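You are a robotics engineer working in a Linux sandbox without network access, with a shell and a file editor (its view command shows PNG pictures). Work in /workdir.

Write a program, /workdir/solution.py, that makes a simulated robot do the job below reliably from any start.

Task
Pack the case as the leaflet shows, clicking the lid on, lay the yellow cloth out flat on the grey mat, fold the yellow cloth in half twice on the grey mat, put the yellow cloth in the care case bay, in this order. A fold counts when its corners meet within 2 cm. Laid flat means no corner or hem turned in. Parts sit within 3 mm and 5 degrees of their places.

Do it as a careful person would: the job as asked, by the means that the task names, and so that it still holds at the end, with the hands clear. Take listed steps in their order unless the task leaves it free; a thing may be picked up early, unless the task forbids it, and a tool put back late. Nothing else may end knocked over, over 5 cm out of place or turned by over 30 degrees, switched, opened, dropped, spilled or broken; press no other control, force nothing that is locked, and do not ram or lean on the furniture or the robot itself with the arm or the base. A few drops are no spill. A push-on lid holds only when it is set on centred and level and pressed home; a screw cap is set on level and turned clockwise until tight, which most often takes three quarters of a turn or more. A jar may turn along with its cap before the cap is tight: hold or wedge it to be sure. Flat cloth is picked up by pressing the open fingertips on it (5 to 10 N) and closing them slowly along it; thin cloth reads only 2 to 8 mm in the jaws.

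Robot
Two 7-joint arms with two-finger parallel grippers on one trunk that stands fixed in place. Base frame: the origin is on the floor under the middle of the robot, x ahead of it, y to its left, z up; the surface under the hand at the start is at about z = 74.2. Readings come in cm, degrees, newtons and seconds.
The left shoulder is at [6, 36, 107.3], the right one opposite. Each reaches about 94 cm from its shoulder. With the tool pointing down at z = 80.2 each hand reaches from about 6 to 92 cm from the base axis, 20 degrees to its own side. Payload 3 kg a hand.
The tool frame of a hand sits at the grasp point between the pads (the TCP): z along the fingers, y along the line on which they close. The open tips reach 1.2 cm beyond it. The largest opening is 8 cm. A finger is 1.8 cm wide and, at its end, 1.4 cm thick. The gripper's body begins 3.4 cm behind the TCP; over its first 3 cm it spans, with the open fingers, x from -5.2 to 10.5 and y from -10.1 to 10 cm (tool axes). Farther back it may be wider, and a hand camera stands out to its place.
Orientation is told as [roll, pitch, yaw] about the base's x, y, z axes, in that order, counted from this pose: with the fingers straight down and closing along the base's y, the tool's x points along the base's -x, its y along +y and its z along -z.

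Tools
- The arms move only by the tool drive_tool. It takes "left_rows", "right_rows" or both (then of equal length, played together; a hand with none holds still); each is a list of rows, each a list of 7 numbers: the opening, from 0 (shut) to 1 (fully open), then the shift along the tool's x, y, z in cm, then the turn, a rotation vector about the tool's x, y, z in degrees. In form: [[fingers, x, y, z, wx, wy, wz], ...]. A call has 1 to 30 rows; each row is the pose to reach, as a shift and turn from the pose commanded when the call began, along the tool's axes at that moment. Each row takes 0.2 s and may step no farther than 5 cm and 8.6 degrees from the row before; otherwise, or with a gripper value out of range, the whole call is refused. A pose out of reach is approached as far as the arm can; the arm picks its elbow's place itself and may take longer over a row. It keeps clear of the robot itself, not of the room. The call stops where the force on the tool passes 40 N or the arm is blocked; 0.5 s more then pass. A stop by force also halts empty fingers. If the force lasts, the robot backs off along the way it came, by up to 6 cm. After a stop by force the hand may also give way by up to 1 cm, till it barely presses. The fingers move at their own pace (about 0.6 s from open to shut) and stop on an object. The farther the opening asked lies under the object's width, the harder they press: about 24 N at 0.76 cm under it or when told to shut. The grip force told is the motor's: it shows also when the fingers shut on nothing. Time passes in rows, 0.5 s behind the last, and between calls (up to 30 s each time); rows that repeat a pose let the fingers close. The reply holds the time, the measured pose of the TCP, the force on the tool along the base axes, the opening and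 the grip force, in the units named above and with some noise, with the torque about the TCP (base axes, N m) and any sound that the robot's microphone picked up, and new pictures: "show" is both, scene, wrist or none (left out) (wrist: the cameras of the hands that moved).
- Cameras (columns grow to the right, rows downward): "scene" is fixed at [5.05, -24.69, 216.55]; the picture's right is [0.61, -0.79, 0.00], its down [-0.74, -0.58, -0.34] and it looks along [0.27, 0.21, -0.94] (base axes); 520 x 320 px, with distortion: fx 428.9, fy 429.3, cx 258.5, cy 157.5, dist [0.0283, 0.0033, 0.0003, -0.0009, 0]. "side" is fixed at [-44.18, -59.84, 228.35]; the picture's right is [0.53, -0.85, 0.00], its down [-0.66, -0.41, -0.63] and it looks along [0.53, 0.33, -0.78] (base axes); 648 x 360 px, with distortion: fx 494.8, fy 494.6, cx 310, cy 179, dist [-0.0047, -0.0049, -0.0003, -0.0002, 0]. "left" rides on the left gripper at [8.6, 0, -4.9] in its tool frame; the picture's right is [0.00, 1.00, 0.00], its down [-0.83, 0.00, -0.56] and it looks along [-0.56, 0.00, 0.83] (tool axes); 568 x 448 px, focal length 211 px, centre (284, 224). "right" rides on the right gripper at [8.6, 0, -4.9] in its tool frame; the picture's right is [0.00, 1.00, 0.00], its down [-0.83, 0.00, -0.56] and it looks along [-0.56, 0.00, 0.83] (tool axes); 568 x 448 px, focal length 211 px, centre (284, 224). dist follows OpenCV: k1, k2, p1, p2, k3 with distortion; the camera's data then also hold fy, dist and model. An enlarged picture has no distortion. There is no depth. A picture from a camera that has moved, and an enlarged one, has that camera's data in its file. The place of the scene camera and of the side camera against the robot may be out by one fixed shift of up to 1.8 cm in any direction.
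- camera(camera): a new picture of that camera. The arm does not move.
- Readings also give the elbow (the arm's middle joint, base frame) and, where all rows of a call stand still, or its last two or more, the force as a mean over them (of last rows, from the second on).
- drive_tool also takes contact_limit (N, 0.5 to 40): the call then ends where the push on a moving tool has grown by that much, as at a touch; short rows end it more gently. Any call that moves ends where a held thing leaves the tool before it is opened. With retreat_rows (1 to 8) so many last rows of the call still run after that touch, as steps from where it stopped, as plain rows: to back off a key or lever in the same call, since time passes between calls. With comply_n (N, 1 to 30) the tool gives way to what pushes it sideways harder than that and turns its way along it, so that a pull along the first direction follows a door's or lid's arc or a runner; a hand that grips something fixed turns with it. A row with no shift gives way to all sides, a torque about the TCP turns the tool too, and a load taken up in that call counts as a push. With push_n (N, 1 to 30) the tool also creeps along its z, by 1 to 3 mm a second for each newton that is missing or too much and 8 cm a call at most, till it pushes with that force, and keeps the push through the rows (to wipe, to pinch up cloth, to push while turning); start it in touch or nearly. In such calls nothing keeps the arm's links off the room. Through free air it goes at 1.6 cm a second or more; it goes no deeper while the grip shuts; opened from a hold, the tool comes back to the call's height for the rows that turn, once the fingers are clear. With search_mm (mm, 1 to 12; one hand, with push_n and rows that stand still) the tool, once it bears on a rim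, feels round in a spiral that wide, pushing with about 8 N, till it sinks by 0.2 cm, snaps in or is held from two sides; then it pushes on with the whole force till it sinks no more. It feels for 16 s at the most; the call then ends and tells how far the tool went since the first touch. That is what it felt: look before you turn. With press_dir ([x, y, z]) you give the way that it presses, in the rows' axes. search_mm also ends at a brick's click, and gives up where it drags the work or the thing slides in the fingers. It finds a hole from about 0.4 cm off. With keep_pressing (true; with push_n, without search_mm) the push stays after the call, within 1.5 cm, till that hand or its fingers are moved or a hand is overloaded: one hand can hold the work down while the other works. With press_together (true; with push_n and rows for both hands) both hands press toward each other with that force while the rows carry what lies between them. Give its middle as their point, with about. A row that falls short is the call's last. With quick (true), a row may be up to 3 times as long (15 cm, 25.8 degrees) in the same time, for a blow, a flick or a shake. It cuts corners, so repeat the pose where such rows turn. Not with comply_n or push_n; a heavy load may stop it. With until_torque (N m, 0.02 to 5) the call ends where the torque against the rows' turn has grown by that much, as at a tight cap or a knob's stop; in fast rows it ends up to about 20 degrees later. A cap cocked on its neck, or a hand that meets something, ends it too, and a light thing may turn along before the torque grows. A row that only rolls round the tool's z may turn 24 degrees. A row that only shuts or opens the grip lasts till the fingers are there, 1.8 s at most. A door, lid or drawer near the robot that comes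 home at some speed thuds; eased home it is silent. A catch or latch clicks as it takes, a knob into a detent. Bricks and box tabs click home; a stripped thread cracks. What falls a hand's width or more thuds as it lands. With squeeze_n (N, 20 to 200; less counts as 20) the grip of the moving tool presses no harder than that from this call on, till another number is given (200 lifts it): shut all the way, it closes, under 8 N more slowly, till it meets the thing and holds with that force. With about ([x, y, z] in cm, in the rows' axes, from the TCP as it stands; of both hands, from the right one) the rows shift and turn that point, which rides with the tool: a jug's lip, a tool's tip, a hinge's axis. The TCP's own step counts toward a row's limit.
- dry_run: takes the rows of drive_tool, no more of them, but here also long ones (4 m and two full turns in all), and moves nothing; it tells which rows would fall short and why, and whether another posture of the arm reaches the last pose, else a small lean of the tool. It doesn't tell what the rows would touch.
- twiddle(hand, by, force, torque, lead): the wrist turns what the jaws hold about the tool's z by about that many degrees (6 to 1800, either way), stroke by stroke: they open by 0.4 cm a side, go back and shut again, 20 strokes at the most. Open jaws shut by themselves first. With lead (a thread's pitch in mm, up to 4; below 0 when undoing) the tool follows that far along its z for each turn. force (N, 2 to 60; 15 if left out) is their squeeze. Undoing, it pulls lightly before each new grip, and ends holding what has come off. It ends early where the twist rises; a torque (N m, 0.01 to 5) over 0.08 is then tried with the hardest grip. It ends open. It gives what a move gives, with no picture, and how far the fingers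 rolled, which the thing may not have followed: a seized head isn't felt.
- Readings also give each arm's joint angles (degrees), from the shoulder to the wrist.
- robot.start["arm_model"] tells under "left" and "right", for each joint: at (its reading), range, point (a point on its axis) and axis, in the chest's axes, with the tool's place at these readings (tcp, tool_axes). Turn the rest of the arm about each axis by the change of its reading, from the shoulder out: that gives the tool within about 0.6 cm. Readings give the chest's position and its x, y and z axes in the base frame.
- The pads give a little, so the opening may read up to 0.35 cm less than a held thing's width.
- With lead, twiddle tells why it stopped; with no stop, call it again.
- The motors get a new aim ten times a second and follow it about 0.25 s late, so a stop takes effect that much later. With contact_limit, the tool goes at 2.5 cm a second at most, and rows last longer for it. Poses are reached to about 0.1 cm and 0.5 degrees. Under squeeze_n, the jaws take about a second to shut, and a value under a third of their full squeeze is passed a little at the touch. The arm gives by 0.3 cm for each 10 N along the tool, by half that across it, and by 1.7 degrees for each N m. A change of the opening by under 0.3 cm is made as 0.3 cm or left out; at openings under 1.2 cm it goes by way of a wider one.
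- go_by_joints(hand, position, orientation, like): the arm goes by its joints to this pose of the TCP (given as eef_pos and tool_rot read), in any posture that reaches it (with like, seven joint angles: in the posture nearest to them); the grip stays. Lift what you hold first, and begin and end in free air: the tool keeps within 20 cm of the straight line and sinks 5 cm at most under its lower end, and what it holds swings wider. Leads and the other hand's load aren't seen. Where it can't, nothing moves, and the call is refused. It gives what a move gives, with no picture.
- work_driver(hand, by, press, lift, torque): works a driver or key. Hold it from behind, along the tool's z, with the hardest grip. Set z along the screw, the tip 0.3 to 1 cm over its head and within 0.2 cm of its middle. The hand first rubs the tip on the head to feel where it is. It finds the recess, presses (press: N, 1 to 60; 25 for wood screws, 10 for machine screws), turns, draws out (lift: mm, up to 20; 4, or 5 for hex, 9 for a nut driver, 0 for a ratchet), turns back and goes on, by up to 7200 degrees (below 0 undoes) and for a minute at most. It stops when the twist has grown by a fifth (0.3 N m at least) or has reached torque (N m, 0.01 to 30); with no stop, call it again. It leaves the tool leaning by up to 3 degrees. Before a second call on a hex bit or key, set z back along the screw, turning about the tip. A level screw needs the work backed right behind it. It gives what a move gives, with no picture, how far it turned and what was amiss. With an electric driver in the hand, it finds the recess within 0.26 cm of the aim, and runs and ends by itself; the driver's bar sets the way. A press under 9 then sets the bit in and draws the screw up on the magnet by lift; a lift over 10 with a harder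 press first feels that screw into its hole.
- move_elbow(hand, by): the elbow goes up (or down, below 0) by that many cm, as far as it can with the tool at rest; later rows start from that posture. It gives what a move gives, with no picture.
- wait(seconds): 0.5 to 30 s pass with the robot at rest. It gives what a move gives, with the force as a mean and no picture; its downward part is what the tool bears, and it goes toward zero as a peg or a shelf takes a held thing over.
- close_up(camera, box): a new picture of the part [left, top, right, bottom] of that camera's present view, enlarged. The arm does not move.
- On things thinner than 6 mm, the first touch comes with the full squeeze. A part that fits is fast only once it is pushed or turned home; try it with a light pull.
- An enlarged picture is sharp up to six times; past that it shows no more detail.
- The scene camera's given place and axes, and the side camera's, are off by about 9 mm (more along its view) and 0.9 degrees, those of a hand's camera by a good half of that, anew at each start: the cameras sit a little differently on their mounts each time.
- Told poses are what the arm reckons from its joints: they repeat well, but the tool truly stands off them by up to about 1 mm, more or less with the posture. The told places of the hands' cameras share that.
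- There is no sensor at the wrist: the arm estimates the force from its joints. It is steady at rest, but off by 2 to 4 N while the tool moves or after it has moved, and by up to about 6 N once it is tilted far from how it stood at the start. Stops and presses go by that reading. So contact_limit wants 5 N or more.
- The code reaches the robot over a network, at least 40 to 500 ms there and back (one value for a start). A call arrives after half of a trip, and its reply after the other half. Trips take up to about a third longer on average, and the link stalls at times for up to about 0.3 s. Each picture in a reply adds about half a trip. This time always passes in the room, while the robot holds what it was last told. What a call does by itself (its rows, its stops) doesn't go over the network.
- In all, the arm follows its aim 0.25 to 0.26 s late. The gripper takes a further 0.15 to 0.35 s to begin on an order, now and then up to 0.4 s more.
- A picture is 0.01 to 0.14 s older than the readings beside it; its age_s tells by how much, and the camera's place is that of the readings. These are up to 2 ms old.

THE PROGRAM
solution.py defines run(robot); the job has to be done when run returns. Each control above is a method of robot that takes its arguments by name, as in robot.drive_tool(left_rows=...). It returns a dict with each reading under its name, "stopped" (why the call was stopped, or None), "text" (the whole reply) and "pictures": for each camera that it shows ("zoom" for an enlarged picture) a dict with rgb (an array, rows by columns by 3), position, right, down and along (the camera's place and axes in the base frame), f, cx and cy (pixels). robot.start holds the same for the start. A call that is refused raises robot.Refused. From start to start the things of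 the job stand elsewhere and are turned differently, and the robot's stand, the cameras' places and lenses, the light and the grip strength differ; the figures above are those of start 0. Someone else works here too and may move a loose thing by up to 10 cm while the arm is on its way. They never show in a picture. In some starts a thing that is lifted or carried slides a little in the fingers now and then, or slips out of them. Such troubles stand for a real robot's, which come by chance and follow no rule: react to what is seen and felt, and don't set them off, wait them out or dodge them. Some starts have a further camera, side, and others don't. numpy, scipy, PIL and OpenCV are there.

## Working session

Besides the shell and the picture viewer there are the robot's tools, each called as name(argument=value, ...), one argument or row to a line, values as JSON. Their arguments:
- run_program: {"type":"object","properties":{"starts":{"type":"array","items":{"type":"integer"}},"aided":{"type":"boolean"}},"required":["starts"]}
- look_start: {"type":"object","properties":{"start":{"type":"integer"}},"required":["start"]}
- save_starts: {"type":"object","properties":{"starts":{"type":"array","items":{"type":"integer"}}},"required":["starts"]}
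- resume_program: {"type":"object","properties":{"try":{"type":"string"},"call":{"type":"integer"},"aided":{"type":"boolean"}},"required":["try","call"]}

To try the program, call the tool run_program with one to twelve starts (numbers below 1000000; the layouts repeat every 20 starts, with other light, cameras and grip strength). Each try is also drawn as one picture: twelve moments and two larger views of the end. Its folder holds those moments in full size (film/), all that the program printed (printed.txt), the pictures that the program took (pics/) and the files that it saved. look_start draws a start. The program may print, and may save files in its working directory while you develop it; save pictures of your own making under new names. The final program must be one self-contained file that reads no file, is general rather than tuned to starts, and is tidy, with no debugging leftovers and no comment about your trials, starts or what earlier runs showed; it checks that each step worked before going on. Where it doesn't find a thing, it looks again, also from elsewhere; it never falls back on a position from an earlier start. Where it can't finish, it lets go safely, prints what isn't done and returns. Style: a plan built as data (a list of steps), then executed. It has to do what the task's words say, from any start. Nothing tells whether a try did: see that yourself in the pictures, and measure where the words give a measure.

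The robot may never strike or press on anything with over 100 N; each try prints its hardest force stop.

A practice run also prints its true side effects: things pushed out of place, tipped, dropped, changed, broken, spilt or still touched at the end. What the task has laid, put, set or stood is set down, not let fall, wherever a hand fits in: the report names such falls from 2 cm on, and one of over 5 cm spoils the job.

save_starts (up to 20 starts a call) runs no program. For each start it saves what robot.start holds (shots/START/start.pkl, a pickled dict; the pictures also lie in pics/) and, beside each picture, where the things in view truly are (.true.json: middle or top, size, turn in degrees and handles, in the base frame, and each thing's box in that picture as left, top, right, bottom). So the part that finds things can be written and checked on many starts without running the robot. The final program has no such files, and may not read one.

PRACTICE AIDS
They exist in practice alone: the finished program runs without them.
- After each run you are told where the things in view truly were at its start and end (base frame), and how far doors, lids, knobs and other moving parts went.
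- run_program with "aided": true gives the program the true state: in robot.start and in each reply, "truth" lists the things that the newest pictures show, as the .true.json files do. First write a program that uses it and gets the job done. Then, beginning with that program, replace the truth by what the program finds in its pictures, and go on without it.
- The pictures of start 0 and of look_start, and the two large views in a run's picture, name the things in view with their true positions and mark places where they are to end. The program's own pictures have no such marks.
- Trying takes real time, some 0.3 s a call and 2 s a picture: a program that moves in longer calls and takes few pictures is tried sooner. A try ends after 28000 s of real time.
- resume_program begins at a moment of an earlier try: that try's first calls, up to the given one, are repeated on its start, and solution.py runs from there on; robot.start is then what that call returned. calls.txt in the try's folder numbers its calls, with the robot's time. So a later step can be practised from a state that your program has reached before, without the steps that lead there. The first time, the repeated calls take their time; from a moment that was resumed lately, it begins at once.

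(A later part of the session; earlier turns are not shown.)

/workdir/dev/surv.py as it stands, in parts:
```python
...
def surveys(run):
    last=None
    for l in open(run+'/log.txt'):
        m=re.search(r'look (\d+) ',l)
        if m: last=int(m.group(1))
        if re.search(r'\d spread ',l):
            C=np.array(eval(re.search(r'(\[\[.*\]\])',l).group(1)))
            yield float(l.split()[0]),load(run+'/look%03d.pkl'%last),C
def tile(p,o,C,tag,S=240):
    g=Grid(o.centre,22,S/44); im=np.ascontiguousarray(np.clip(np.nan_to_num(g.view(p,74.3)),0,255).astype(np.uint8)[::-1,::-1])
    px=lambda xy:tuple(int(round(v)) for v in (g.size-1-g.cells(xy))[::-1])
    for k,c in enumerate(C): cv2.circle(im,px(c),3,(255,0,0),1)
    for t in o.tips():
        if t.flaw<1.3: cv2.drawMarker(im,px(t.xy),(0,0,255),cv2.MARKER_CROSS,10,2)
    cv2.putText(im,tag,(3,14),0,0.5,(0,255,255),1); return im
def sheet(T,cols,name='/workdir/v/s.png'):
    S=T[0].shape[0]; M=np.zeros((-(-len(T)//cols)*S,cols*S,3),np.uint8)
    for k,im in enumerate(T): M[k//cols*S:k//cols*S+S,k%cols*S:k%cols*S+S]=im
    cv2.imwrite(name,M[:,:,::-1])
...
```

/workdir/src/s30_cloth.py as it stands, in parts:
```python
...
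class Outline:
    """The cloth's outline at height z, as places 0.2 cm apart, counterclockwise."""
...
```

```bash
cd /workdir; cat > dev/sp.sh <<'E'
#!/bin/bash
# compact view of the cloth work
for d in /workdir/runs/$1_start${2:-*}; do echo "== $(basename $d)"; sed -n '/PACKED/,$p' $d/log.txt | grep -v 'time cap' | grep -E 'PACKED|length|apart|failed|   hem|pinch \[|STOP|take|LOST|curl \[|lay again|open up|DONE|TROUBLE|excess|not there' | sed -E "s/array//g; s/  */ /g; s/np.float64//g; s/[][(),'{}]//g; s/left/L/g; s/right/R/g; s/pinch [LR] /=/; s/take ([LR]) (-?[0-9]+)\.[0-9]+ true/\1\2 c/; s/CLOTH LOST ([LR]).* ([0-9]+)\.[0-9]*$/lost\2/; s/lost7[56]//; s/STOP.*(left the tool|L the tool).*/STOPheld/; s/STOP.*(other arm|40 N|blocked|body).*/STOP \1/; s/STOP.*out of reach.*/STOPreach/; s/length/len/; s/step failed/FAIL/; s/hem .* ([0-9.]+) ([0-9]) ([0-9])$/S\1/; s/curl .* ([0-9.]+) true.*/c\1/; s/lay again (-?[0-9]+)\.[0-9]+ (-?1) ([0-9.]+) (.).*/AGAIN \1 \2 \3\4/; s/open up/OPEN/; s/^ ?([0-9]+)\.[0-9] ([0-9]+) (DONE|TROUBLE|PACKED)/\1 \2 \3@\1/; s/(lay|fold|put) the cloth //; s/ the cloth//; s/out flat on the mat/FLAT/" | awk '{$1="";$2=""; printf "%s|",$0}' | sed 's/  */ /g; s/| |/|/g; s/| =/=/g; s/| /|/g; s/c /c/g'; echo; done
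E
dev/sp.sh 083
```

```text
== 083_start21
 PACKED@339|S0.25|OPEN|L-90 c2 0.0=0.0|L-90 c2 0.3=0.22|len 32.0|R90 c0 5.6|STOPheld=0.22|apart 22.25|R90 c3 0.2=0.24|S0.93|S0.97|S0.97|S0.99|c0.2|c0.36|c0.44|c1.56|S0.98|c0.3|c0.23|c0.29|c0.56|S1.0|c0.28|c0.51|c0.45|c0.3|AGAIN -1 1 0.63T|L-90 c2 0.2=0.11|R90 c3 1.4=0.0|lost77|R90 c3 1.4=0.19|S0.31|OPEN|L-135 c2 3.9=0.19|len 34.2|R90 c0 5.5=1.27|apart 21.62|R90 c3 3.0=0.24|S0.94|S0.95|S0.99|c0.3|c0.51|c0.62|c2.12|S0.98|c0.23|c0.82|c0.4|c1.16|S0.98|S0.99|c0.22|c0.73|c0.61|c1.6|S0.97|S0.99|c0.3|c1.01|c0.42|c1.98|S0.98|AGAIN 88 -1 1.59T|L-90 c0 0.2=0.16|R90 c3 3.2=0.24|STOP other arm|STOP other arm|STOP other arm|STOP other arm|STOP other arm|STOP other arm|STOP other arm|STOP other arm|STOP other arm|STOP other arm|STOP other arm|STOP other arm|STOP other arm|STOP other arm|STOP other arm|STOP other arm|STOP other arm|STOP other arm|STOP other arm|STOP other arm|STOP other arm|STOP other arm|STOP other arm|STOP other arm|
== 083_start22
 PACKED@315|S0.21|OPEN|L-90 c3 0.2=0.19|len 31.87|R90 c1 5.7=0.22|apart 23.77|R90 c2 0.2=0.0|R135 c2 1.4=0.19|S0.93|S0.99|S1.01|c0.51|c0.42|c0.48|c0.25|DONE@548 FLAT=0.22 R 0.22|excess 0.45 0.28 0.98|DONE@593 in half=0.47 R 0.0=0.47 R 0.22|excess 0.8 0.4 0.95|excess 0.78 0.18 0.94|DONE@747 in half again|excess 0.76 0.22 0.94|STOPheld=0.0|excess 1.32 2.19 0.84|TROUBLE@779 in the bay the corners of do not meet|S0.26|OPEN|L-90 c1 13.7=0.22|len 24.15|L-90 c2 0.1=0.19|len 31.22|R90 c1 6.1=0.25|apart 25.39|R90 c2 0.3=0.0|R135 c2 0.8=0.19|
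== 083_start23
 PACKED@352|S0.21|OPEN|L-90 c2 0.2=0.0|L-90 c2 2.6=0.0|L-135 c2 2.9=0.17|len 25.39|L-90 c0 0.2=0.0|L-90 c0 0.6=0.0|L-135 c0 0.6=0.17|len 32.39|R90 c1 4.2=0.22|apart 24.36|R90 c1 1.7=0.17|S0.66|AGAIN 83 -1 1.44F|L90 c2 0.3=0.07|L90 c2 0.5=0.22|R90 c1 2.7=0.2|S0.96|S0.99|S1.0|c0.3|c0.31|c0.28|c0.35|DONE@757 FLAT=0.2 R 0.2|excess 0.96 0.13 0.97|DONE@803 in half=0.1 R 0.32|lost92|TROUBLE@867 in half again slipped out of the fingers|S0.22|OPEN|L-90 c2 13.7|STOPheld=0.31|len 13.36|L-90 c0 1.3|STOPheld=0.22|len 25.46|L-90 c2 13.1=0.26|len 25.1|L-90 c0 0.2=0.27|len 25.43|L-90 c1 2.8=1.28|FAIL|
== 083_start24
 PACKED@316|S0.24|OPEN|L-90 c2 0.3=0.0|L-90 c2 1.6=0.0|L-135 c2 1.9=0.07|L-180 c2 3.6=0.3|len 19.01|L-90 c0 0.8=0.16|len 34.36|R90 c2 5.7=0.16|apart 24.79|R90 c1 0.2=0.23|S0.9|S0.97|S1.0|c0.27|c0.35|c0.47|c1.25|S0.99|c0.39|c0.33|c0.36|c0.22|S1.01|c0.09|c0.24|c0.49|c0.68|DONE@714 FLAT=0.21 R 0.21|excess 0.5 0.2 0.99|DONE@759 in half=0.53 R 0.16|excess 0.53 0.29 0.96|excess 0.27 0.43 0.96|DONE@853 in half again|excess 0.34 0.39 0.96=0.37|excess 0.19 0.37 0.96|DONE@902 in the bay|
== 083_start26
 PACKED@446|S0.29|OPEN|L-90 c2 0.4=0.19|len 33.46|R90 c0 5.3=0.19|apart 25.92|R90 c1 0.2=0.22|S0.77|AGAIN -14 -1 1.2F|L90 c3 0.3=0.26|R-90 c0 0.4=0.07|R-90 c0 0.2=0.0|R135 c0 0.3=0.2|S0.96|S0.99|S0.99|c0.72|c0.35|c0.76|c1.41|STOP 40 N|STOP 40 N|S0.99|c0.78|c0.28|c0.94|c1.52|S0.98|S0.99|c0.51|c0.38|c0.76|c1.21|S0.98|S1.0|c0.34|c0.34|c0.89|c0.75|DONE@972 FLAT=0.22 R 0.26|excess 0.26 0.1 0.99|DONE@1020 in half=0.42 R 0.32|excess 0.29 0.24 0.99|excess 0.3 0.2 0.99|DONE@1121 in half again|excess 0.39 0.18 0.98=0.46|excess 0.33 0.42 0.98|DONE@1174 in the bay|
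== 083_start28
 PACKED@309|S0.2|OPEN|L-90 c2 0.3=0.0|CLOTH LOST L 66.18 15.06 76.|L-90 c2 1.3=0.0|L-135 c2 2.0=0.18|len 23.75|L-90 c0 0.1=0.18|len 29.99|R90 c2 2.6=0.31|apart 21.9|R90 c1 0.3=0.21|S0.96|AGAIN -0 -1 0.77F|L90 c3 0.2=0.21|R-90 c2 0.8=0.0|R-90 c2 0.9|STOP 40 N=0.0|R135 c2 1.0|STOPheld=0.18|S0.97|S0.98|S1.0|c0.37|c0.47|c0.42|c0.72|S1.0|c0.49|c0.39|c0.28|c0.83|S0.99|c0.54|c0.36|c0.28|c0.8|AGAIN 0 -1 0.74T|L-90 c3 0.1=0.21|R90 c2 1.2=0.0|CLOTH LOST R 34.78 -25.32 76.4|R90 c2 1.3=0.0|R135 c2 1.3|STOP 40 N=0.0|R-180 c2 1.7=0.39|S0.53|OPEN|L-90 c1 0.1=0.21|len 30.23|R90 c3 8.5=0.47|apart 24.87|R90 c0 0.4=0.0|R135 c0 0.8=0.21|
== 083_start30
 PACKED@379|S0.26|OPEN|L-90 c2 0.4=0.0|L-90 c2 1.3=0.18|len 32.79|R90 c0 5.5=0.18|apart 22.9|R90 c3 0.3|STOP other arm|press: not there|R135 c3 0.3|STOP other arm|press: not there|R-180 c3 0.3|STOP other arm|press: not there|FAIL|STOP other arm|STOP other arm|STOP other arm|S0.53|AGAIN 52 1 1.54F|L-90 c2 0.6=0.22|R90 c3 1.5=0.18|S0.95|S0.99|S1.0|c0.12|c0.33|c0.88|c1.01|DONE@647 FLAT=0.22 R 0.22|excess 0.51 0.33 0.98|DONE@698 in half=0.48 R 0.33|excess 0.56 0.4 0.98|excess 0.32 1.04 0.95|DONE@799 in half again|excess 0.4 1.02 0.95|STOPheld=0.18|excess 0.11 2.6 0.9|TROUBLE@848 in the bay the corners of do not meet|S0.27|OPEN|L-135 c0 12.9|STOP 40 N=0.0|lost78|L-180 c0 13.7|STOP 40 N=0.0|lost79|FAIL|S0.27|OPEN|L-90 c1 17.6=0.22|len 14.69|L-90 c3 0.2=0.22|len 28.79|R90 c1 6.2=0.22|STOP other arm|STOP other arm|STOP other arm|apart 23.56|R90 c0 0.5=0.0|R135 c0 0.8=0.22|
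== 083_start31
 PACKED@387|S0.26|OPEN|L90 c3 0.1=0.24|len 28.64|L-90 c1 0.2=0.24|len 32.92|R90 c3 5.6=0.22|apart 24.74|R90 c2 0.2=0.0|R135 c2 0.6=0.24|S0.91|AGAIN 4 -1 0.73F|L90 c0 0.4=0.0|L90 c0 1.4=0.0|L45 c0 1.5=0.24|R-90 c3 4.0=0.17|S0.91|S0.98|S0.99|c0.57|c0.11|c0.53|c0.67|DONE@793 FLAT=0.2 R 0.2|STOP other arm|STOP other arm|STOP other arm|excess 0.74 0.25 0.97|DONE@841 in half|STOP 40 N=0.24 R 0.0=0.36 R 0.0|TROUBLE@982 in half again the strip could not be pinched|S0.47|AGAIN 99 1 1.92F|L90 c0 0.3=0.26|R90 c2 0.2=0.24|STOP other arm|STOP other arm|STOP other arm|STOP other arm|STOP other arm|STOP other arm|STOP other arm|STOP other arm|STOP other arm|STOP other arm|STOP other arm|STOP other arm|STOP other arm|STOP other arm|STOP other arm|STOP other arm|STOP other arm|STOP other arm|STOP other arm|STOP other arm|STOP other arm|STOP other arm|STOP other arm|STOP other arm|STOP other arm|STOP other arm|STOP other arm|STOP other arm|S0.25|OPEN|L-90 c0 6.4=0.26|len 23.25|L-90 c2 0.3=0.32|len 23.34|L-90 c3 6.3=0.26|len 25.48|L-90 c2 2.0|STOPheld=0.19|len 25.87|L-90 c0 0.6=0.15|FAIL|
== 083_start34
 PACKED@409|S0.27|OPEN|L-90 c2 0.3=0.0|L-90 c2 1.8=0.0|L-135 c2 1.4=0.16|len 24.68|L-90 c0 0.3=0.0|L-90 c0 1.4|STOPheld=0.2|len 36.91|R90 c3 5.4=0.2|apart 26.22|R90 c2 0.4=0.2|S0.84|S0.89|S0.98|c0.78|c0.71|c0.38|c0.36|S0.99|c0.75|c0.72|c0.18|c0.1|DONE@793 FLAT=0.23 R 0.2|STOP other arm|excess 0.45 0.13 0.98|DONE@840 in half=0.31 R 0.2|excess 0.37 0.24 0.98|excess 0.43 0.32 0.97|DONE@952 in half again|excess 0.39 0.4 0.97=0.43|excess 0.3 0.4 0.99|DONE@1004 in the bay|
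== 083_start37
 PACKED@348|S0.31|OPEN|L-90 c2 0.2=0.0|L-90 c2 0.6=0.19|len 32.18|R90 c0 5.7=0.0|R90 c0 5.9=0.0|R135 c0 6.1|STOP 40 N=0.0|R-180 c0 6.0=0.21|apart 22.43|R90 c3 0.2=0.21|S0.93|AGAIN -3 -1 0.53F|L90 c1 0.4=0.25|R-90 c0 0.8=0.11|S0.34|OPEN|L-90 c2 0.2=0.0|L-90 c2 2.5=0.0|L-135 c2 4.2=0.19|len 25.94|L-90 c0 0.8=0.34|len 31.38|R90 c2 5.8=0.19|apart 23.18|R90 c3 0.3=0.23|S0.85|AGAIN -8 -1 0.63F|L90 c1 0.4=0.23|R-90 c2 0.9=1.01|S0.92|S0.98|S0.99|c0.57|c0.59|c0.45|c0.21|S1.0|c0.61|c0.66|c0.22|c0.24|S1.0|c0.62|c0.6|c0.29|c0.27|AGAIN -3 1 0.78T|L-90 c0 0.4=0.0|L-90 c0 0.6=0.19|R90 c3 2.4=0.21|
== 083_start45
 PACKED@392|S0.3|OPEN|L-90 c2 0.4=0.0|L-90 c2 2.4=0.0|L-135 c2 2.4=0.0|L-180 c2 4.0=0.2|len 25.52|L-90 c0 0.2=0.0|L-90 c0 0.4=0.23|len 30.5|R90 c2 5.5=0.16|apart 16.79|FAIL|S0.36|OPEN|L-90 c1 0.9=0.2|len 32.92|R90 c3 5.5=0.23|apart 24.36|R90 c2 0.3|STOPheld=0.0|R135 c2 0.5=0.2|S0.88|S0.93|S0.99|c0.41|c1.12|c0.36|c0.77|S0.96|S0.99|c0.47|c0.63|c0.4|c0.71|DONE@970 FLAT|STOP other arm|press: not there|TROUBLE@980 in half could not be pinched|S0.99|S1.0|S1.0|c0.54|c0.62|c0.22|c0.58|DONE@1059 FLAT|STOP other arm|press: not there|TROUBLE@1069 in half could not be pinched|STOP other arm|STOP other arm|STOP other arm|S0.98|S1.01|S1.0|c0.43|c0.51|c0.49|c0.73|DONE@1143 FLAT=0.23 R 0.23|STOP other arm|excess 0.7 0.19 0.98|DONE@1197 in half=0.23 R 0.0=0.27 R 0.2|excess 1.78 0.56 0.91|excess 1.78 0.64 0.91|DONE@1385 in half again|excess 1.75 0.62 0.91|STOPheld=0.2|excess 3.45 2.54 0.8|TROUBLE@1437 in the bay the corners of do not meet|
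== 083_start58
 PACKED@355|S0.29|OPEN|L-90 c2 0.2=0.18|len 32.94|R90 c0 5.2=0.18|apart 23.73|R90 c3 0.2=0.22|S0.94|S0.98|S0.98|c0.36|c0.97|c1.06|c0.61|S0.96|S1.0|c0.25|c0.59|c0.79|c0.6|S0.99|c0.21|c0.59|c1.06|c0.67|S0.96|AGAIN -1 -1 0.47F|L90 c1 0.4=0.22|R-90 c0 1.7=0.14|S0.95|S0.98|S0.99|c0.19|c0.55|c0.61|c0.51|DONE@841 FLAT|STOP other arm|press: not there|TROUBLE@851 in half could not be pinched|S0.99|S1.0|S0.99|c0.11|c0.59|c0.93|c0.57|DONE@923 FLAT|STOP other arm|press: not there|TROUBLE@933 in half could not be pinched|S0.99|S1.0|S0.99|c0.1|c0.23|c0.88|c0.5|DONE@1008 FLAT|STOP other arm|press: not there|TROUBLE@1018 in half could not be pinched|S0.99|S1.0|S0.99|c0.21|c0.5|c0.99|c0.63|DONE@1089 FLAT|STOP other arm|press: not there|TROUBLE@1100 in half could not be pinched|S0.99|S1.0|S0.99|c0.21|c0.48|c0.85|c0.57|DONE@1174 FLAT|STOP other arm|press: not there|TROUBLE@1184 in half could not be pinched|S0.99|S1.0|S0.99|c0.14|c0.47|c0.94|c0.6|DONE@1259 FLAT|STOP other arm|press: not there|TROUBLE@1270 in half could not be pinched|S0.99|S1.0|S0.99|c0.11|c0.43|c0.84|c0.51|DONE@1344 FLAT|STOP other arm|press: not there|TROUBLE@1355 in half could not be pinched|
```

```bash
cd /workdir; L(){ awk -v a=$2 -v b=$3 '$1>=a && $1<=b' runs/083_start$1/log.txt | grep -v "look " | sed 's/array//g; s/  */ /g; s/np.float64//g; s/out of reach, approached as far as the arm can//' | awk '{$2=""; print}' | cut -c1-${4:-200}; }; echo 58; L 58 841 852; echo 45; L 45 970 981; L 45 1069 1090|head -5; echo 21; L 21 1180 1240 | head -16; echo 31; L 31 982 1040 | head -18; echo 30; L 30 480 510 | head
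```

```text
58
841.1  curl [48.24 12.88] [ 0.13 -0.57] 0.51 true 1 0.6
841.1  flat? 858.79 [28.98 28.5 28.47 28.71] [0.22 0.33 0.64 0.6 ] [0.24 0.65 0.77 0.24] 17.54
841.1  DONE lay the cloth out flat on the mat
841.1  STATE [[49.2,-16.9,0.1],[48.4,12.3,0.5],[77.3,13.7,0.1],[78.5,-15.1,0.5]] 1.0 0.6 {}
841.1  FLAT size
851.6  STOP left hand row 2 (row 2: the arm would meet the other arm; short by 1.1 cm and 0.0 degrees)
851.6  press: not there
851.6  TROUBLE fold the cloth in half the cloth could not be pinched
45
970.2  curl [46.17 11.43] [-0.23 0.37] 0.71 true 0 0.1
970.2  flat? 857.37 [28.79 28.8 28.94 28.86] [0.4 0.38 0.52 0.36] [0.44 0.39 0.39 0.28] 15.28
970.2  DONE lay the cloth out flat on the mat
970.2  STATE [[46.2,11.5,0.6],[75.4,12.0,0.1],[76.0,-17.4,0.1],[46.6,-17.8,0.1]] 1.0 0.6 {}
970.2  FLAT size
980.8  STOP left hand row 2 (row 2: the arm would meet the other arm; short by 1.6 cm and 0.0 degrees)
980.8  press: not there
980.8  TROUBLE fold the cloth in half the cloth could not be pinched
1069.4  STOP left hand row 2 (row 2: the arm would meet the other arm; short by 1.0 cm and 0.0 degrees)
1069.4  press: not there
1069.4  TROUBLE fold the cloth in half the cloth could not be pinched
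1070.5  STOP left hand row 1 (row 1: the arm would meet the other arm; short by 1.7 cm and 0.0 degrees)
1071.6  STOP left hand row 1 (row 1: the arm would meet the other arm; short by 1.7 cm and 0.0 degrees)
21
1188.2  spread [[37.9,-20.2,0.1],[42.7,6.1,0.1],[68.8,8.1,0.1],[63.9,-17.4,0.2]] 0.98 1.3 {}
1188.2  hem [1.59 2.19 1.69 2.06] 0.98 4 2
1188.2  flat? 845.84 [25.78 29.12 25.58 28.89] [0.33 3.41 0.34 3.6 ] [0.41 3.16 0.49 2.77] 17.87
1188.2  lay again 88.33 -1 1.59 True
1188.2  take left -90.0 true 0 0.2
1206.7  press ('l', ([ 39.84, -18.58, -226.67, -0. ]), ([-0.05, 0.01, 0.15]), (4.1))
1215.3  pinch [('left', 0.16)]
1215.3  pinched [[39.8,-18.7,0.7],[41.5,5.0,0.1],[67.3,6.7,0.1],[62.2,-18.2,0.2]] 0.94 2.0 {}
1215.3  take right 90.0 true 3 3.2
1225.5  press ('r', ([ 62.22, -19.23, 43.33, 0. ]), ([0.03, 0.05, 0.13]), (3.4))
1233.3  pinch [('right', 0.24)]
1233.3  pinched [[39.9,-18.7,0.7],[41.4,4.8,0.1],[67.8,6.2,0.1],[62.5,-18.9,1.9]] 0.92 2.2 {}
1236.3  STOP left hand row 4 (row 4: the arm would meet the other arm; short by 1.2 cm and 1.0 degrees)
1237.5  STOP left hand row 2 (row 2: the arm would meet the other arm; short by 0.8 cm and 0.0 degrees)
1239.0  STOP left hand row 4 (row 4: the arm would meet the other arm; short by 1.8 cm and 1.0 degrees)
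31
982.6  TROUBLE fold the cloth in half again the strip could not be pinched
991.2  spread [[32.8,-9.6,0.1],[59.0,-6.6,0.1],[58.5,-5.1,0.5],[32.9,-9.5,0.1]] 0.49 2.4 {12:1.6,03:0.1}
991.2  hem [0.67 3.14 1.92 2.95] 0.47 0 0
991.2  lay again 99.95 1 1.92 False
991.2  take left 90.0 true 0 0.3
1006.3  press ('l', ([ 34.98, -11.21, -125.05, 0. ]), ([ 0.04, -0.08, 0.21]), (3.6))
1014.6  pinch [('left', 0.26)]
1014.6  pinched [[34.3,-11.2,0.1],[58.8,-6.8,0.2],[58.5,-5.2,0.4],[33.3,-10.0,0.1]] 0.46 2.2 {12:1.6,03:1.6}
1014.6  take right 90.0 true 2 0.2
1027.5  press ('r', ([ 56.98, -7.35, 144.95, -0. ]), ([0.03, 0.05, 0.2 ]), (3.2))
1035.0  pinch [('right', 0.24)]
1035.0  pinched [[34.3,-11.2,0.1],[58.0,-8.0,0.8],[58.2,-5.6,0.6],[33.3,-10.0,0.1]] 0.46 2.1 {12:2.4,03:1.6}
1038.5  STOP left hand row 6 (row 6: the arm would meet the other arm; short by 0.3 cm and 0.0 degrees)
1039.6  STOP left hand row 2 (row 2: the arm would meet the other arm; short by 0.6 cm and 0.0 degrees)
30
486.3  trailing [60.95 13.02] 95.36 0.19 true 3 0.3
486.3  apart 22.9
486.3  take right 90.0 true 3 0.3
491.8  STOP right hand row 4 (row 4: the arm would meet the other arm; short by 3.0 cm and 0.0 degrees)
491.8  press: not there
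491.8  take right 135.0 true 3 0.3
496.5  STOP right hand row 4 (row 4: the arm would meet the other arm; short by 2.9 cm and 0.0 degrees)
496.5  press: not there
496.5  take right -180.0 true 3 0.3
501.0  STOP right hand row 3 (row 3: the arm would meet the other arm; short by 1.0 cm and 0.0 degrees)
```

```bash
cd /workdir; for s in 21 22 23 24 26 28 30 31 34 37 45 58; do echo == $s; grep -E "flat\?" -A0 runs/083_start$s/log.txt | sed 's/array//g; s/  */ /g' | awk '{$2="";$3=""; print}' | head -8; done | cut -c1-150
```

```text
== 21
541.7   837.95 [28.9 26.64 27.09 28.71] [0.44 0.51 1.82 2.18] [0.25 0.31 1.69 1.18] 16.42
--  
632.5   850.72 [29. 28.18 28. 28.54] [0.5 0.42 1.08 1.19] [0.23 0.49 1.17 0.49] 18.9
--  
678.4   866.59 [29.22 28.8 28.78 28.56] [0.44 0.25 0.79 0.79] [0.27 0.48 0.79 0.28] 17.92
--  
1036.1   843.24 [27.59 26.61 25.39 29.03] [0.46 5.72 0.72 3.79] [2.17 1.77 0.47 2.96] 18.61
--  
== 22
548.2   870.14 [29.01 29.22 29.41 29.22] [0.32 0.26 0.26 0.24] [0.21 0.2 0.42 0.28] 16.08
== 23
757.4   864.73 [28.95 28.46 29.04 29.01] [0.46 0.35 0.3 0.23] [0.56 0.23 0.34 0.39] 15.99
== 24
674.6   857.37 [29. 28.8 28.02 28.28] [0.2 0.26 0.46 0.82] [0.4 0.47 0.62 0.55] 17.13
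--  
714.7   871.69 [29.41 28.79 28.57 29.11] [0.2 0.27 0.45 0.53] [0.26 0.48 0.47 0.46] 16.44
== 26
856.6   846.67 [28.74 29.2 27.54 27.58] [1.02 0.4 0.28 2.92] [0.4 0.38 1.35 1.25] 18.71
--  
928.1   844.93 [28.78 29.01 27.55 27.97] [0.91 0.41 0.08 1.92] [0.43 0.36 1.08 1.01] 16.76
--  
972.0   864.28 [29.01 28.84 28.76 28.92] [0.66 0.38 0.4 0.49] [0.45 0.39 0.78 0.4 ] 16.82
== 28
709.2   864.55 [28.77 29.38 28.68 28.02] [0.4 0.24 0.72 1.95] [0.54 0.48 0.76 0.82] 18.3
--  
747.1   864.05 [28.64 29.34 28.73 28.34] [0.39 0.3 0.67 0.88] [0.46 0.55 0.36 0.7 ] 18.49
--  
787.3   859.66 [28.81 29.19 28.18 28.25] [0.35 0.47 0.6 0.86] [0.55 0.52 0.39 0.6 ] 16.04
== 30
647.6   862.27 [29.03 28.78 28.58 28.81] [0.3 0.4 0.64 0.34] [0.29 0.44 0.56 0.32] 16.24
== 31
793.6   859.9 [29.03 28.38 28.81 28.87] [0.29 0.2 0.83 0.25] [0.44 0.26 0.58 0.42] 16.25
== 34
747.9   848.23 [28.72 29.02 29.01 27.95] [0.3 0.62 0.45 0.37] [0.72 0.25 0.46 0.34] 18.03
--  
793.0   856.54 [28.74 28.56 29.27 29.09] [0.46 0.49 0.3 0.34] [0.61 0.29 0.27 0.21] 15.95
== 37
954.1   855.59 [28.28 27.83 28.78 28.78] [0.55 1.78 0.21 1.39] [1.01 0.59 0.53 0.54] 17.55
--  
997.7   863.11 [28.49 28.5 28.82 28.86] [0.48 1.73 0.27 1.06] [0.79 0.86 0.49 0.43] 17.88
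--  
1040.7   861.79 [28.15 28.23 29.15 28.78] [0.57 1.47 0.24 1.18] [0.8 0.65 0.56 0.59] 17.9
== 45
926.4   830.22 [27.68 27.53 28.52 28.72] [0.41 1.17 0.62 0.08] [0.88 0.53 0.49 0.32] 16.71
--  
970.2   857.37 [28.79 28.8 28.94 28.86] [0.4 0.38 0.52 0.36] [0.44 0.39 0.39 0.28] 15.28
--  
1059.4   864.37 [28.98 29. 29.03 28.96] [0.4 0.31 0.51 0.24] [0.4 0.45 0.25 0.22] 15.71
--  
1143.3   866.77 [29.01 28.86 29.36 29.17] [0.29 0.29 0.38 0.25] [0.32 0.25 0.43 0.2 ] 17.59
== 58
591.1   832.69 [28.18 27.98 27.49 28.66] [0.24 0.64 1.52 0.35] [0.31 1.04 0.95 0.37] 16.57
--  
633.5   861.09 [28.81 28.13 28.73 29.15] [0.23 0.45 1.24 0.39] [0.34 0.78 0.74 0.22] 17.95
--  
699.7   826.51 [28.29 27.63 27.6 28.65] [0.26 0.44 0.92 0.26] [0.18 0.92 1.27 0.34] 16.58
--  
841.1   858.79 [28.98 28.5 28.47 28.71] [0.22 0.33 0.64 0.6 ] [0.24 0.65 0.77 0.24] 17.54
--  
```

```bash
cd /workdir; cat > dev/surv3.py <<'E'
exec(open('/workdir/dev/surv.py').read().split("if __name__")[0])
T=[]
for spec in sys.argv[2:]:
    s,lo,hi=spec.split(':'); run='/workdir/runs/%s_start%s'%(sys.argv[1],s)
    for t,p,C in surveys(run):
        if float(lo)<=t<=float(hi):
            o=Outline(p,C[:,:2].mean(0),74.4,40); im=tile(p,o,C,'%s %d %.2f'%(s,t,o.area/29.4**2),260)
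            T.append(im)
sheet(T,6); print(len(T))
E
python3 dev/surv3.py 083 21:480:1190 28:550:1000 37:900:1045
```

```text
26
```

View /workdir/v/s.png

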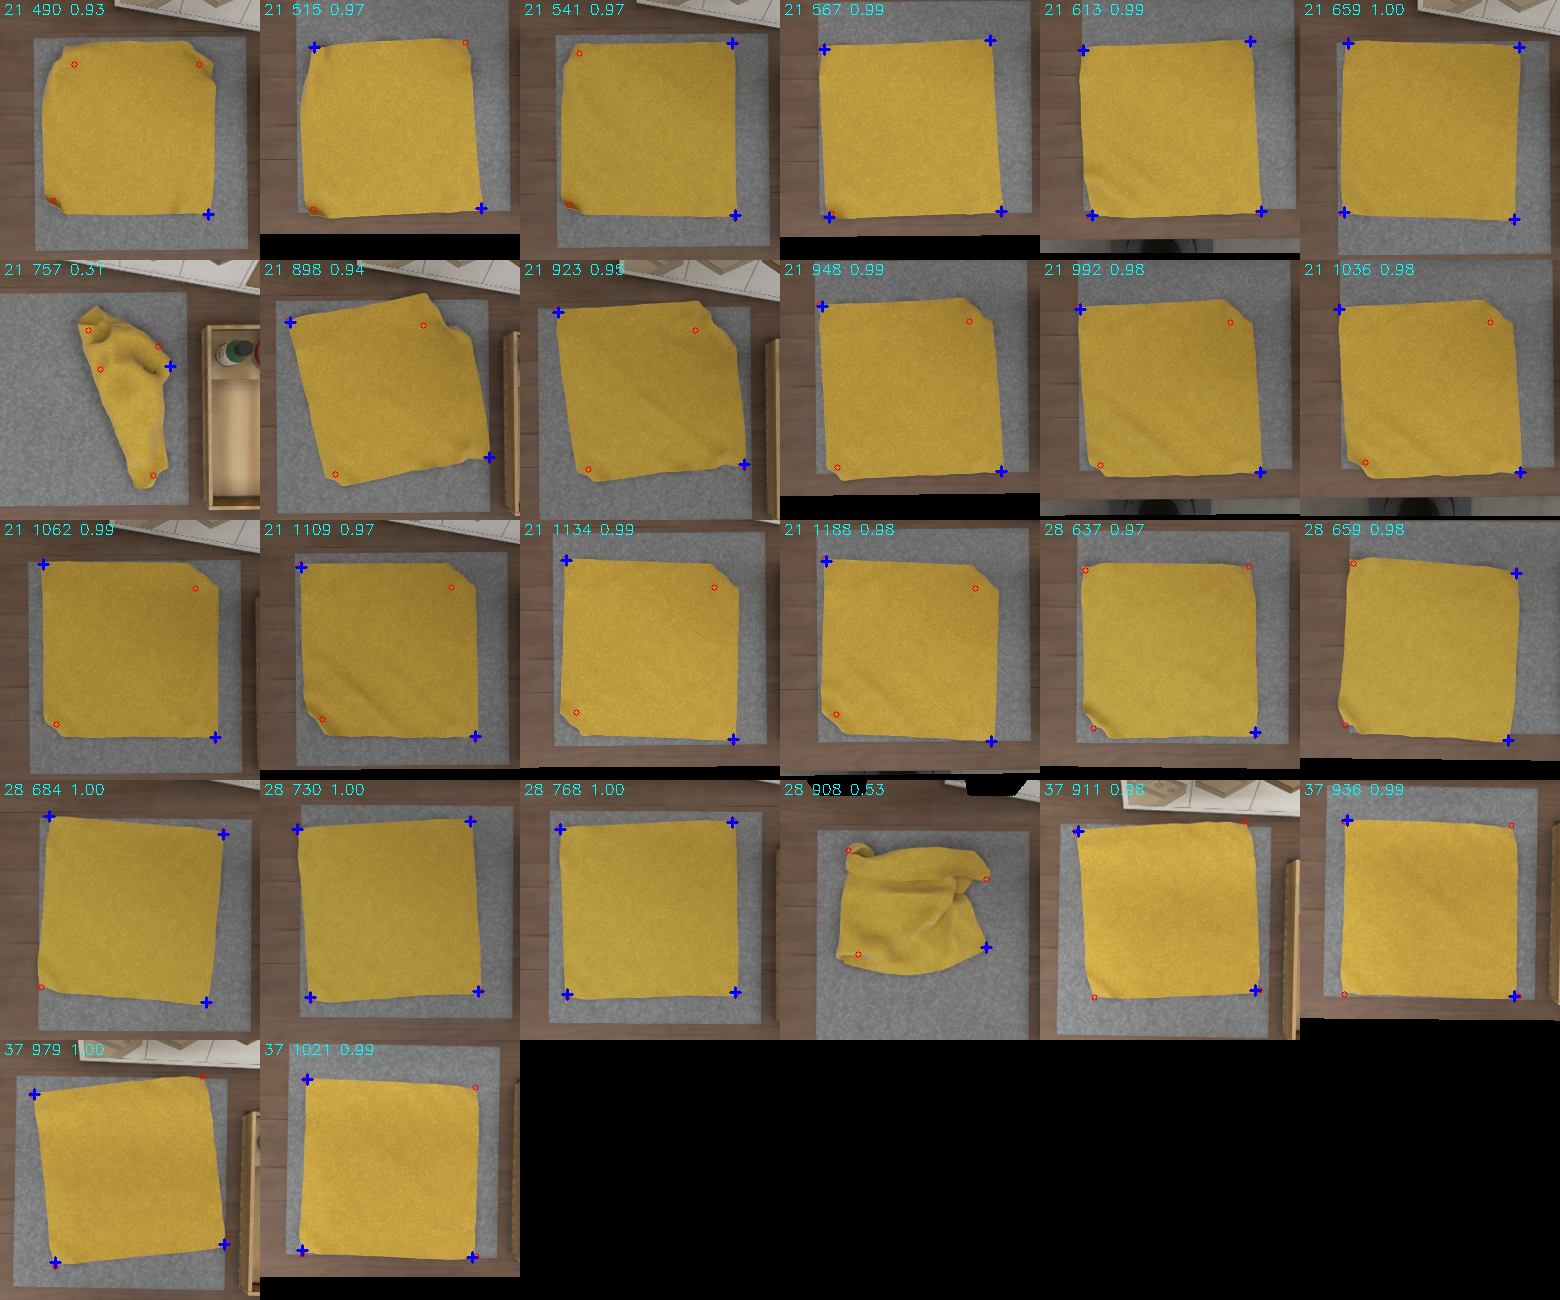

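```bash
cd /workdir; L(){ awk -v a=$2 -v b=$3 '$1>=a && $1<=b' runs/083_start$1/log.txt | grep -vE "look |measure size|STATE|follow case|  line " | sed 's/array//g; s/  */ /g; s/np.float64//g; s/out of reach, approached as far as the arm can//; s/; the commanded pose.*//; s/[()]//g' | awk '{$2=""; print}' | cut -c1-${4:-165}; }; echo 22; L 22 590 780; echo 30; L 30 697 849; echo 23; L 23 802 868
```

```text
22
593.0  measure [[36.2,1.9,0.4],[36.7,1.7,0.1],[66.0,1.7,0.1],[65.6,1.8,0.8]] 0.51 0.9 {01:0.6,23:0.8}
593.0  excess [0.45 0.28] 0.98
593.0  DONE fold the cloth in half
601.9  bared 0.00 0.00 [[36.2,1.9,0.4],[36.7,1.7,0.1],[66.0,1.7,0.1],[65.6,1.8,0.8]] 0.51 0.9 {01:0.6,23:0.8}
607.3  press 'l', [ 50.88, -0.6 , -89.27, 0. ], [0.06, 0.03, 0.24], 3.9
612.0  bared 1.33 0.78 [[36.4,1.3,0.4],[36.7,1.7,0.1],[66.0,1.7,0.1],[65.3,1.2,0.8]] 0.52 1.1 {01:0.6,23:1.1}
633.7  press 'l', [ 50.84, 1.47, -89.27, -28. ], [ 0.03, -0.16, 0.15], 5.1 'r', [ 50.5 , -12.43, 91.11, -15. ], [0.03, 0.04, 0.14], 5.0
641.7  pinch ['left', 0.47, 'right', 0.0]
641.7  pinched [[38.3,2.2,0.4],[39.0,2.6,0.1],[63.6,2.9,0.1],[63.4,2.3,0.8]] 0.48 2.6 {01:0.9,23:0.9}
641.7  CLOTH LOST {'right'} [[ 50.48, -12.37, 76.35]]
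658.5  bared 0.00 0.38 [[37.0,1.7,0.6],[37.8,2.1,0.1],[64.9,2.2,0.1],[64.8,1.6,0.8]] 0.49 1.4 {01:1.0,23:0.9}
663.9  press 'l', [ 50.88, -1.37, -89.27, 0. ], [-0.01, 0.02, 0.22], 4.2
668.6  bared 1.07 1.20 [[37.2,1.4,0.6],[37.7,2.1,0.1],[64.9,2.2,0.1],[64.8,1.2,0.8]] 0.5 1.5 {01:1.0,23:1.2}
690.1  press 'l', [ 50.85, 1.31, -89.27, -28. ], [ 0.04, -0.21, 0.16], 3.9 'r', [ 50.5 , -12.35, 91.11, -15. ], [0.06, 0.1 , 0.18], 3.9
700.3  pinch ['left', 0.47, 'right', 0.22]
700.3  pinched [[38.2,0.5,0.4],[38.6,1.4,0.1],[63.5,1.4,0.1],[63.6,0.1,0.7]] 0.42 3.2 {01:1.0,23:1.4}
706.7  hung [[35.4,1.5,4.4],[37.1,2.5,3.6],[38.1,3.1,3.4],[39.0,2.6,4.6]] 0.08 18.9 {01:2.1,02:3.3,12:1.2,03:3.8,13:2.1,23:1.6}
711.8  laid [[42.6,1.8,0.7],[42.4,2.3,0.2],[42.6,2.9,0.2],[43.9,2.6,0.1]] 0.23 3.2 {01:0.7,02:1.2,12:0.6,03:1.6,13:1.5,23:1.3}
716.5  toppled [[44.2,1.9,0.7],[43.9,2.2,0.3],[44.0,2.8,0.2],[45.1,2.6,0.1]] 0.24 3.5 {01:0.6,02:1.0,12:0.6,03:1.3,13:1.3,23:1.1}
727.2  measure [[44.3,1.9,0.7],[43.9,2.2,0.3],[44.0,2.8,0.2],[45.1,2.6,0.1]] 0.27 2.1 {01:0.6,02:1.1,12:0.6,03:1.2,13:1.3,23:1.1}
727.2  excess [0.8 0.4] 0.95
741.7  squared [[45.6,1.0,0.9],[45.3,0.9,0.3],[45.4,1.5,0.2],[46.4,1.8,0.1]] 0.26 2.1 {01:0.7,02:0.9,12:0.6,03:1.4,13:1.4,23:1.0}
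747.9  measure [[45.6,1.0,0.9],[45.3,0.9,0.3],[45.4,1.5,0.2],[46.4,1.8,0.1]] 0.26 2.1 {01:0.7,02:0.9,12:0.6,03:1.4,13:1.4,23:1.0}
747.9  excess [0.78 0.18] 0.94
747.9  DONE fold the cloth in half again
755.9  measure [[45.6,1.0,0.9],[45.3,0.9,0.3],[45.4,1.5,0.2],[46.4,1.8,0.1]] 0.26 2.1 {01:0.7,02:0.9,12:0.6,03:1.4,13:1.4,23:1.0}
755.9  excess [0.76 0.22] 0.94
765.6  press 'r', [59.58, -3.78, 93.04, 0. ], [ 0.04, -0.04, 0.23], 4.9
768.7  STOP close stopped in row 9 right hand: the held thing left the tool
772.8  pinch ['right', 0.0]
772.8  pinched [[48.8,4.4,0.7],[44.7,1.3,0.2],[44.8,1.8,0.2],[46.0,1.9,0.1]] 0.27 2.3 {01:5.2,02:4.8,12:0.5,03:3.8,13:1.4,23:1.2}
772.8  CLOTH LOST {'right'} [[58.19, -3.88, 76.79]]
779.5  measure [[48.8,4.4,0.7],[44.7,1.3,0.2],[44.8,1.8,0.2],[46.0,1.9,0.1]] 0.27 2.2 {01:5.2,02:4.8,12:0.5,03:3.8,13:1.4,23:1.2}
779.5  excess [1.32 2.19] 0.84
779.5  TROUBLE put the cloth in the bay the corners of the cloth do not meet
30
698.1  measure [[40.8,11.3,0.1],[41.8,11.4,1.1],[70.5,11.6,0.9],[70.6,11.5,0.9]] 0.52 1.4 {01:1.4,23:0.1}
698.1  excess [0.51 0.33] 0.98
698.1  DONE fold the cloth in half
707.7  bared 0.00 0.00 [[40.8,11.3,0.1],[41.8,11.4,1.1],[70.5,11.6,0.9],[70.6,11.5,0.9]] 0.52 1.4 {01:1.4,23:0.1}
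713.4  press 'l', [ 55.58, 9.22, -89.12, 0. ], [0.1 , 0.01, 0.19], 3.7
718.2  bared 1.33 0.71 [[40.8,11.3,0.1],[42.0,10.6,1.1],[70.2,11.2,0.7],[70.6,11.6,0.8]] 0.53 1.1 {01:1.7,23:0.6}
740.1  press 'l', [ 55.55, 11.29, -89.12, -28. ], [ 0.05, -0.07, 0.11], 5.7 'r', [ 55.66, -2.72, 91.87, -15. ], [0.02, 0.14, 0.09], 3.1
750.6  pinch ['left', 0.48, 'right', 0.33]
750.6  pinched [[42.8,11.4,0.1],[43.2,10.3,1.0],[68.3,11.0,0.7],[68.3,11.6,0.9]] 0.46 3.1 {01:1.5,23:0.6}
757.2  hung [[41.8,13.6,3.8],[40.6,12.5,5.0],[44.0,13.0,4.8],[44.6,13.2,4.3]] 0.07 19.1 {01:2.0,02:2.5,12:3.4,03:2.9,13:4.1,23:0.8}
761.7  laid [[47.2,13.8,0.1],[47.9,13.0,1.3],[49.0,13.5,0.1],[47.7,13.4,0.1]] 0.24 3.3 {01:1.6,02:1.8,12:1.7,03:0.6,13:1.3,23:1.3}
767.0  toppled [[48.7,13.9,0.2],[49.5,13.1,1.4],[50.0,13.6,0.1],[49.1,13.6,0.1]] 0.25 3.0 {01:1.6,02:1.3,12:1.5,03:0.5,13:1.4,23:0.9}
778.5  measure [[48.7,13.9,0.2],[49.5,13.0,1.4],[50.0,13.6,0.1],[49.1,13.6,0.1]] 0.27 1.7 {01:1.7,02:1.3,12:1.5,03:0.5,13:1.5,23:0.9}
778.5  excess [0.56 0.4 ] 0.98
793.0  squared [[49.6,12.7,0.4],[50.2,12.1,1.4],[50.0,13.6,0.1],[49.7,12.8,0.1]] 0.27 1.4 {01:1.3,02:1.0,12:2.0,03:0.3,13:1.6,23:0.9}
799.2  measure [[49.6,12.7,0.4],[50.2,12.1,1.4],[50.0,13.6,0.1],[49.7,12.8,0.1]] 0.27 1.4 {01:1.3,02:1.0,12:2.0,03:0.3,13:1.6,23:0.9}
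799.2  excess [0.32 1.04] 0.95
799.2  DONE fold the cloth in half again
806.5  measure [[49.6,12.7,0.4],[50.2,12.1,1.4],[50.0,13.6,0.1],[49.7,12.8,0.1]] 0.27 1.4 {01:1.3,02:1.0,12:2.0,03:0.3,13:1.6,23:0.9}
806.5  excess [0.4 1.02] 0.95
816.0  press 'r', [62.98, 5.95, 89.11, 0. ], [-0.02, 0.04, 0.13], 2.8
818.3  STOP close stopped in row 8 right hand: the held thing left the tool
822.5  pinch ['right', 0.18]
822.5  pinched [[48.4,12.5,0.7],[50.6,11.6,1.4],[49.3,13.5,0.1],[48.7,12.8,0.1]] 0.24 3.2 {01:2.5,02:1.5,12:2.6,03:0.7,13:2.6,23:0.9}
829.4  towed [[66.6,14.0,0.9],[69.3,9.5,1.2],[66.9,13.3,0.1],[66.5,13.9,0.1]] 0.25 4.0 {01:5.3,02:1.1,12:4.6,03:0.8,13:5.3,23:0.7}
834.7  towed [[55.6,0.0,0.5],[56.8,-4.6,1.1],[56.8,-0.8,0.1],[56.6,-0.3,0.1]] 0.24 5.9 {01:4.8,02:1.5,12:3.9,03:1.1,13:4.4,23:0.5}
839.5  towed [[52.5,-19.6,3.6],[55.0,-22.3,1.5],[54.0,-19.6,2.2],[53.5,-19.6,3.4]] 0.26 4.5 {01:4.2,02:2.1,12:3.0,03:1.0,13:3.6,23:1.3}
843.4  toppled [[52.5,-19.6,3.6],[55.0,-22.2,1.5],[54.0,-19.6,2.1],[53.5,-19.6,3.4]] 0.27 3.6 {01:4.2,02:2.1,12:2.8,03:1.0,13:3.6,23:1.4}
848.8  measure [[52.5,-19.6,3.6],[55.0,-22.2,1.5],[54.0,-19.6,2.1],[53.5,-19.6,3.3]] 0.27 3.6 {01:4.2,02:2.1,12:2.8,03:1.0,13:3.5,23:1.3}
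848.8  excess [0.11 2.6 ] 0.9
848.8  TROUBLE put the cloth in the bay the corners of the cloth do not meet
23
803.2  measure [[75.8,11.0,0.1],[46.5,11.2,0.4],[45.8,12.0,0.7],[75.4,11.9,0.1]] 0.52 1.7 {12:1.1,03:1.0}
803.2  excess [0.96 0.13] 0.97
803.2  DONE fold the cloth in half
812.8  bared 0.00 0.00 [[75.8,11.0,0.1],[46.5,11.2,0.4],[45.8,12.0,0.7],[75.4,11.9,0.1]] 0.52 1.7 {12:1.1,03:1.0}
817.9  press 'l', [ 60.05, 9.46, -88.68, 0. ], [0.02, 0.05, 0.21], 4.2
822.3  bared 1.33 0.39 [[75.8,11.0,0.1],[46.5,11.2,0.6],[46.3,11.5,0.9],[75.2,11.3,0.1]] 0.52 0.9 {12:0.5,03:0.7}
827.2  press 'l', [ 60.04, 8.44, -88.68, 0. ], [0.01, 0.05, 0.24], 3.7
831.7  bared 0.69 0.93 [[75.8,11.0,0.1],[46.6,11.2,0.7],[46.4,11.5,0.9],[75.0,11.2,0.1]] 0.52 1.2 {12:0.4,03:0.8}
853.0  press 'l', [ 59.98, 11.15, -88.68, -28. ], [-0.02, -0.05, 0.17], 3.0 'r', [ 59.97, -2.86, 90.63, -15. ], [0.1 , 0.06, 0.1 ], 4.8
862.4  pinch ['left', 0.1, 'right', 0.32]
862.4  pinched [[75.3,9.2,0.1],[47.1,10.9,0.6],[46.8,11.1,0.8],[74.8,9.0,0.2]] 0.48 2.4 {12:0.4,03:0.5}
865.8  CLOTH LOST {'left'} [[60.01, 10.95, 92.45]]
867.1  TROUBLE fold the cloth in half again the cloth slipped out of the fingers
```

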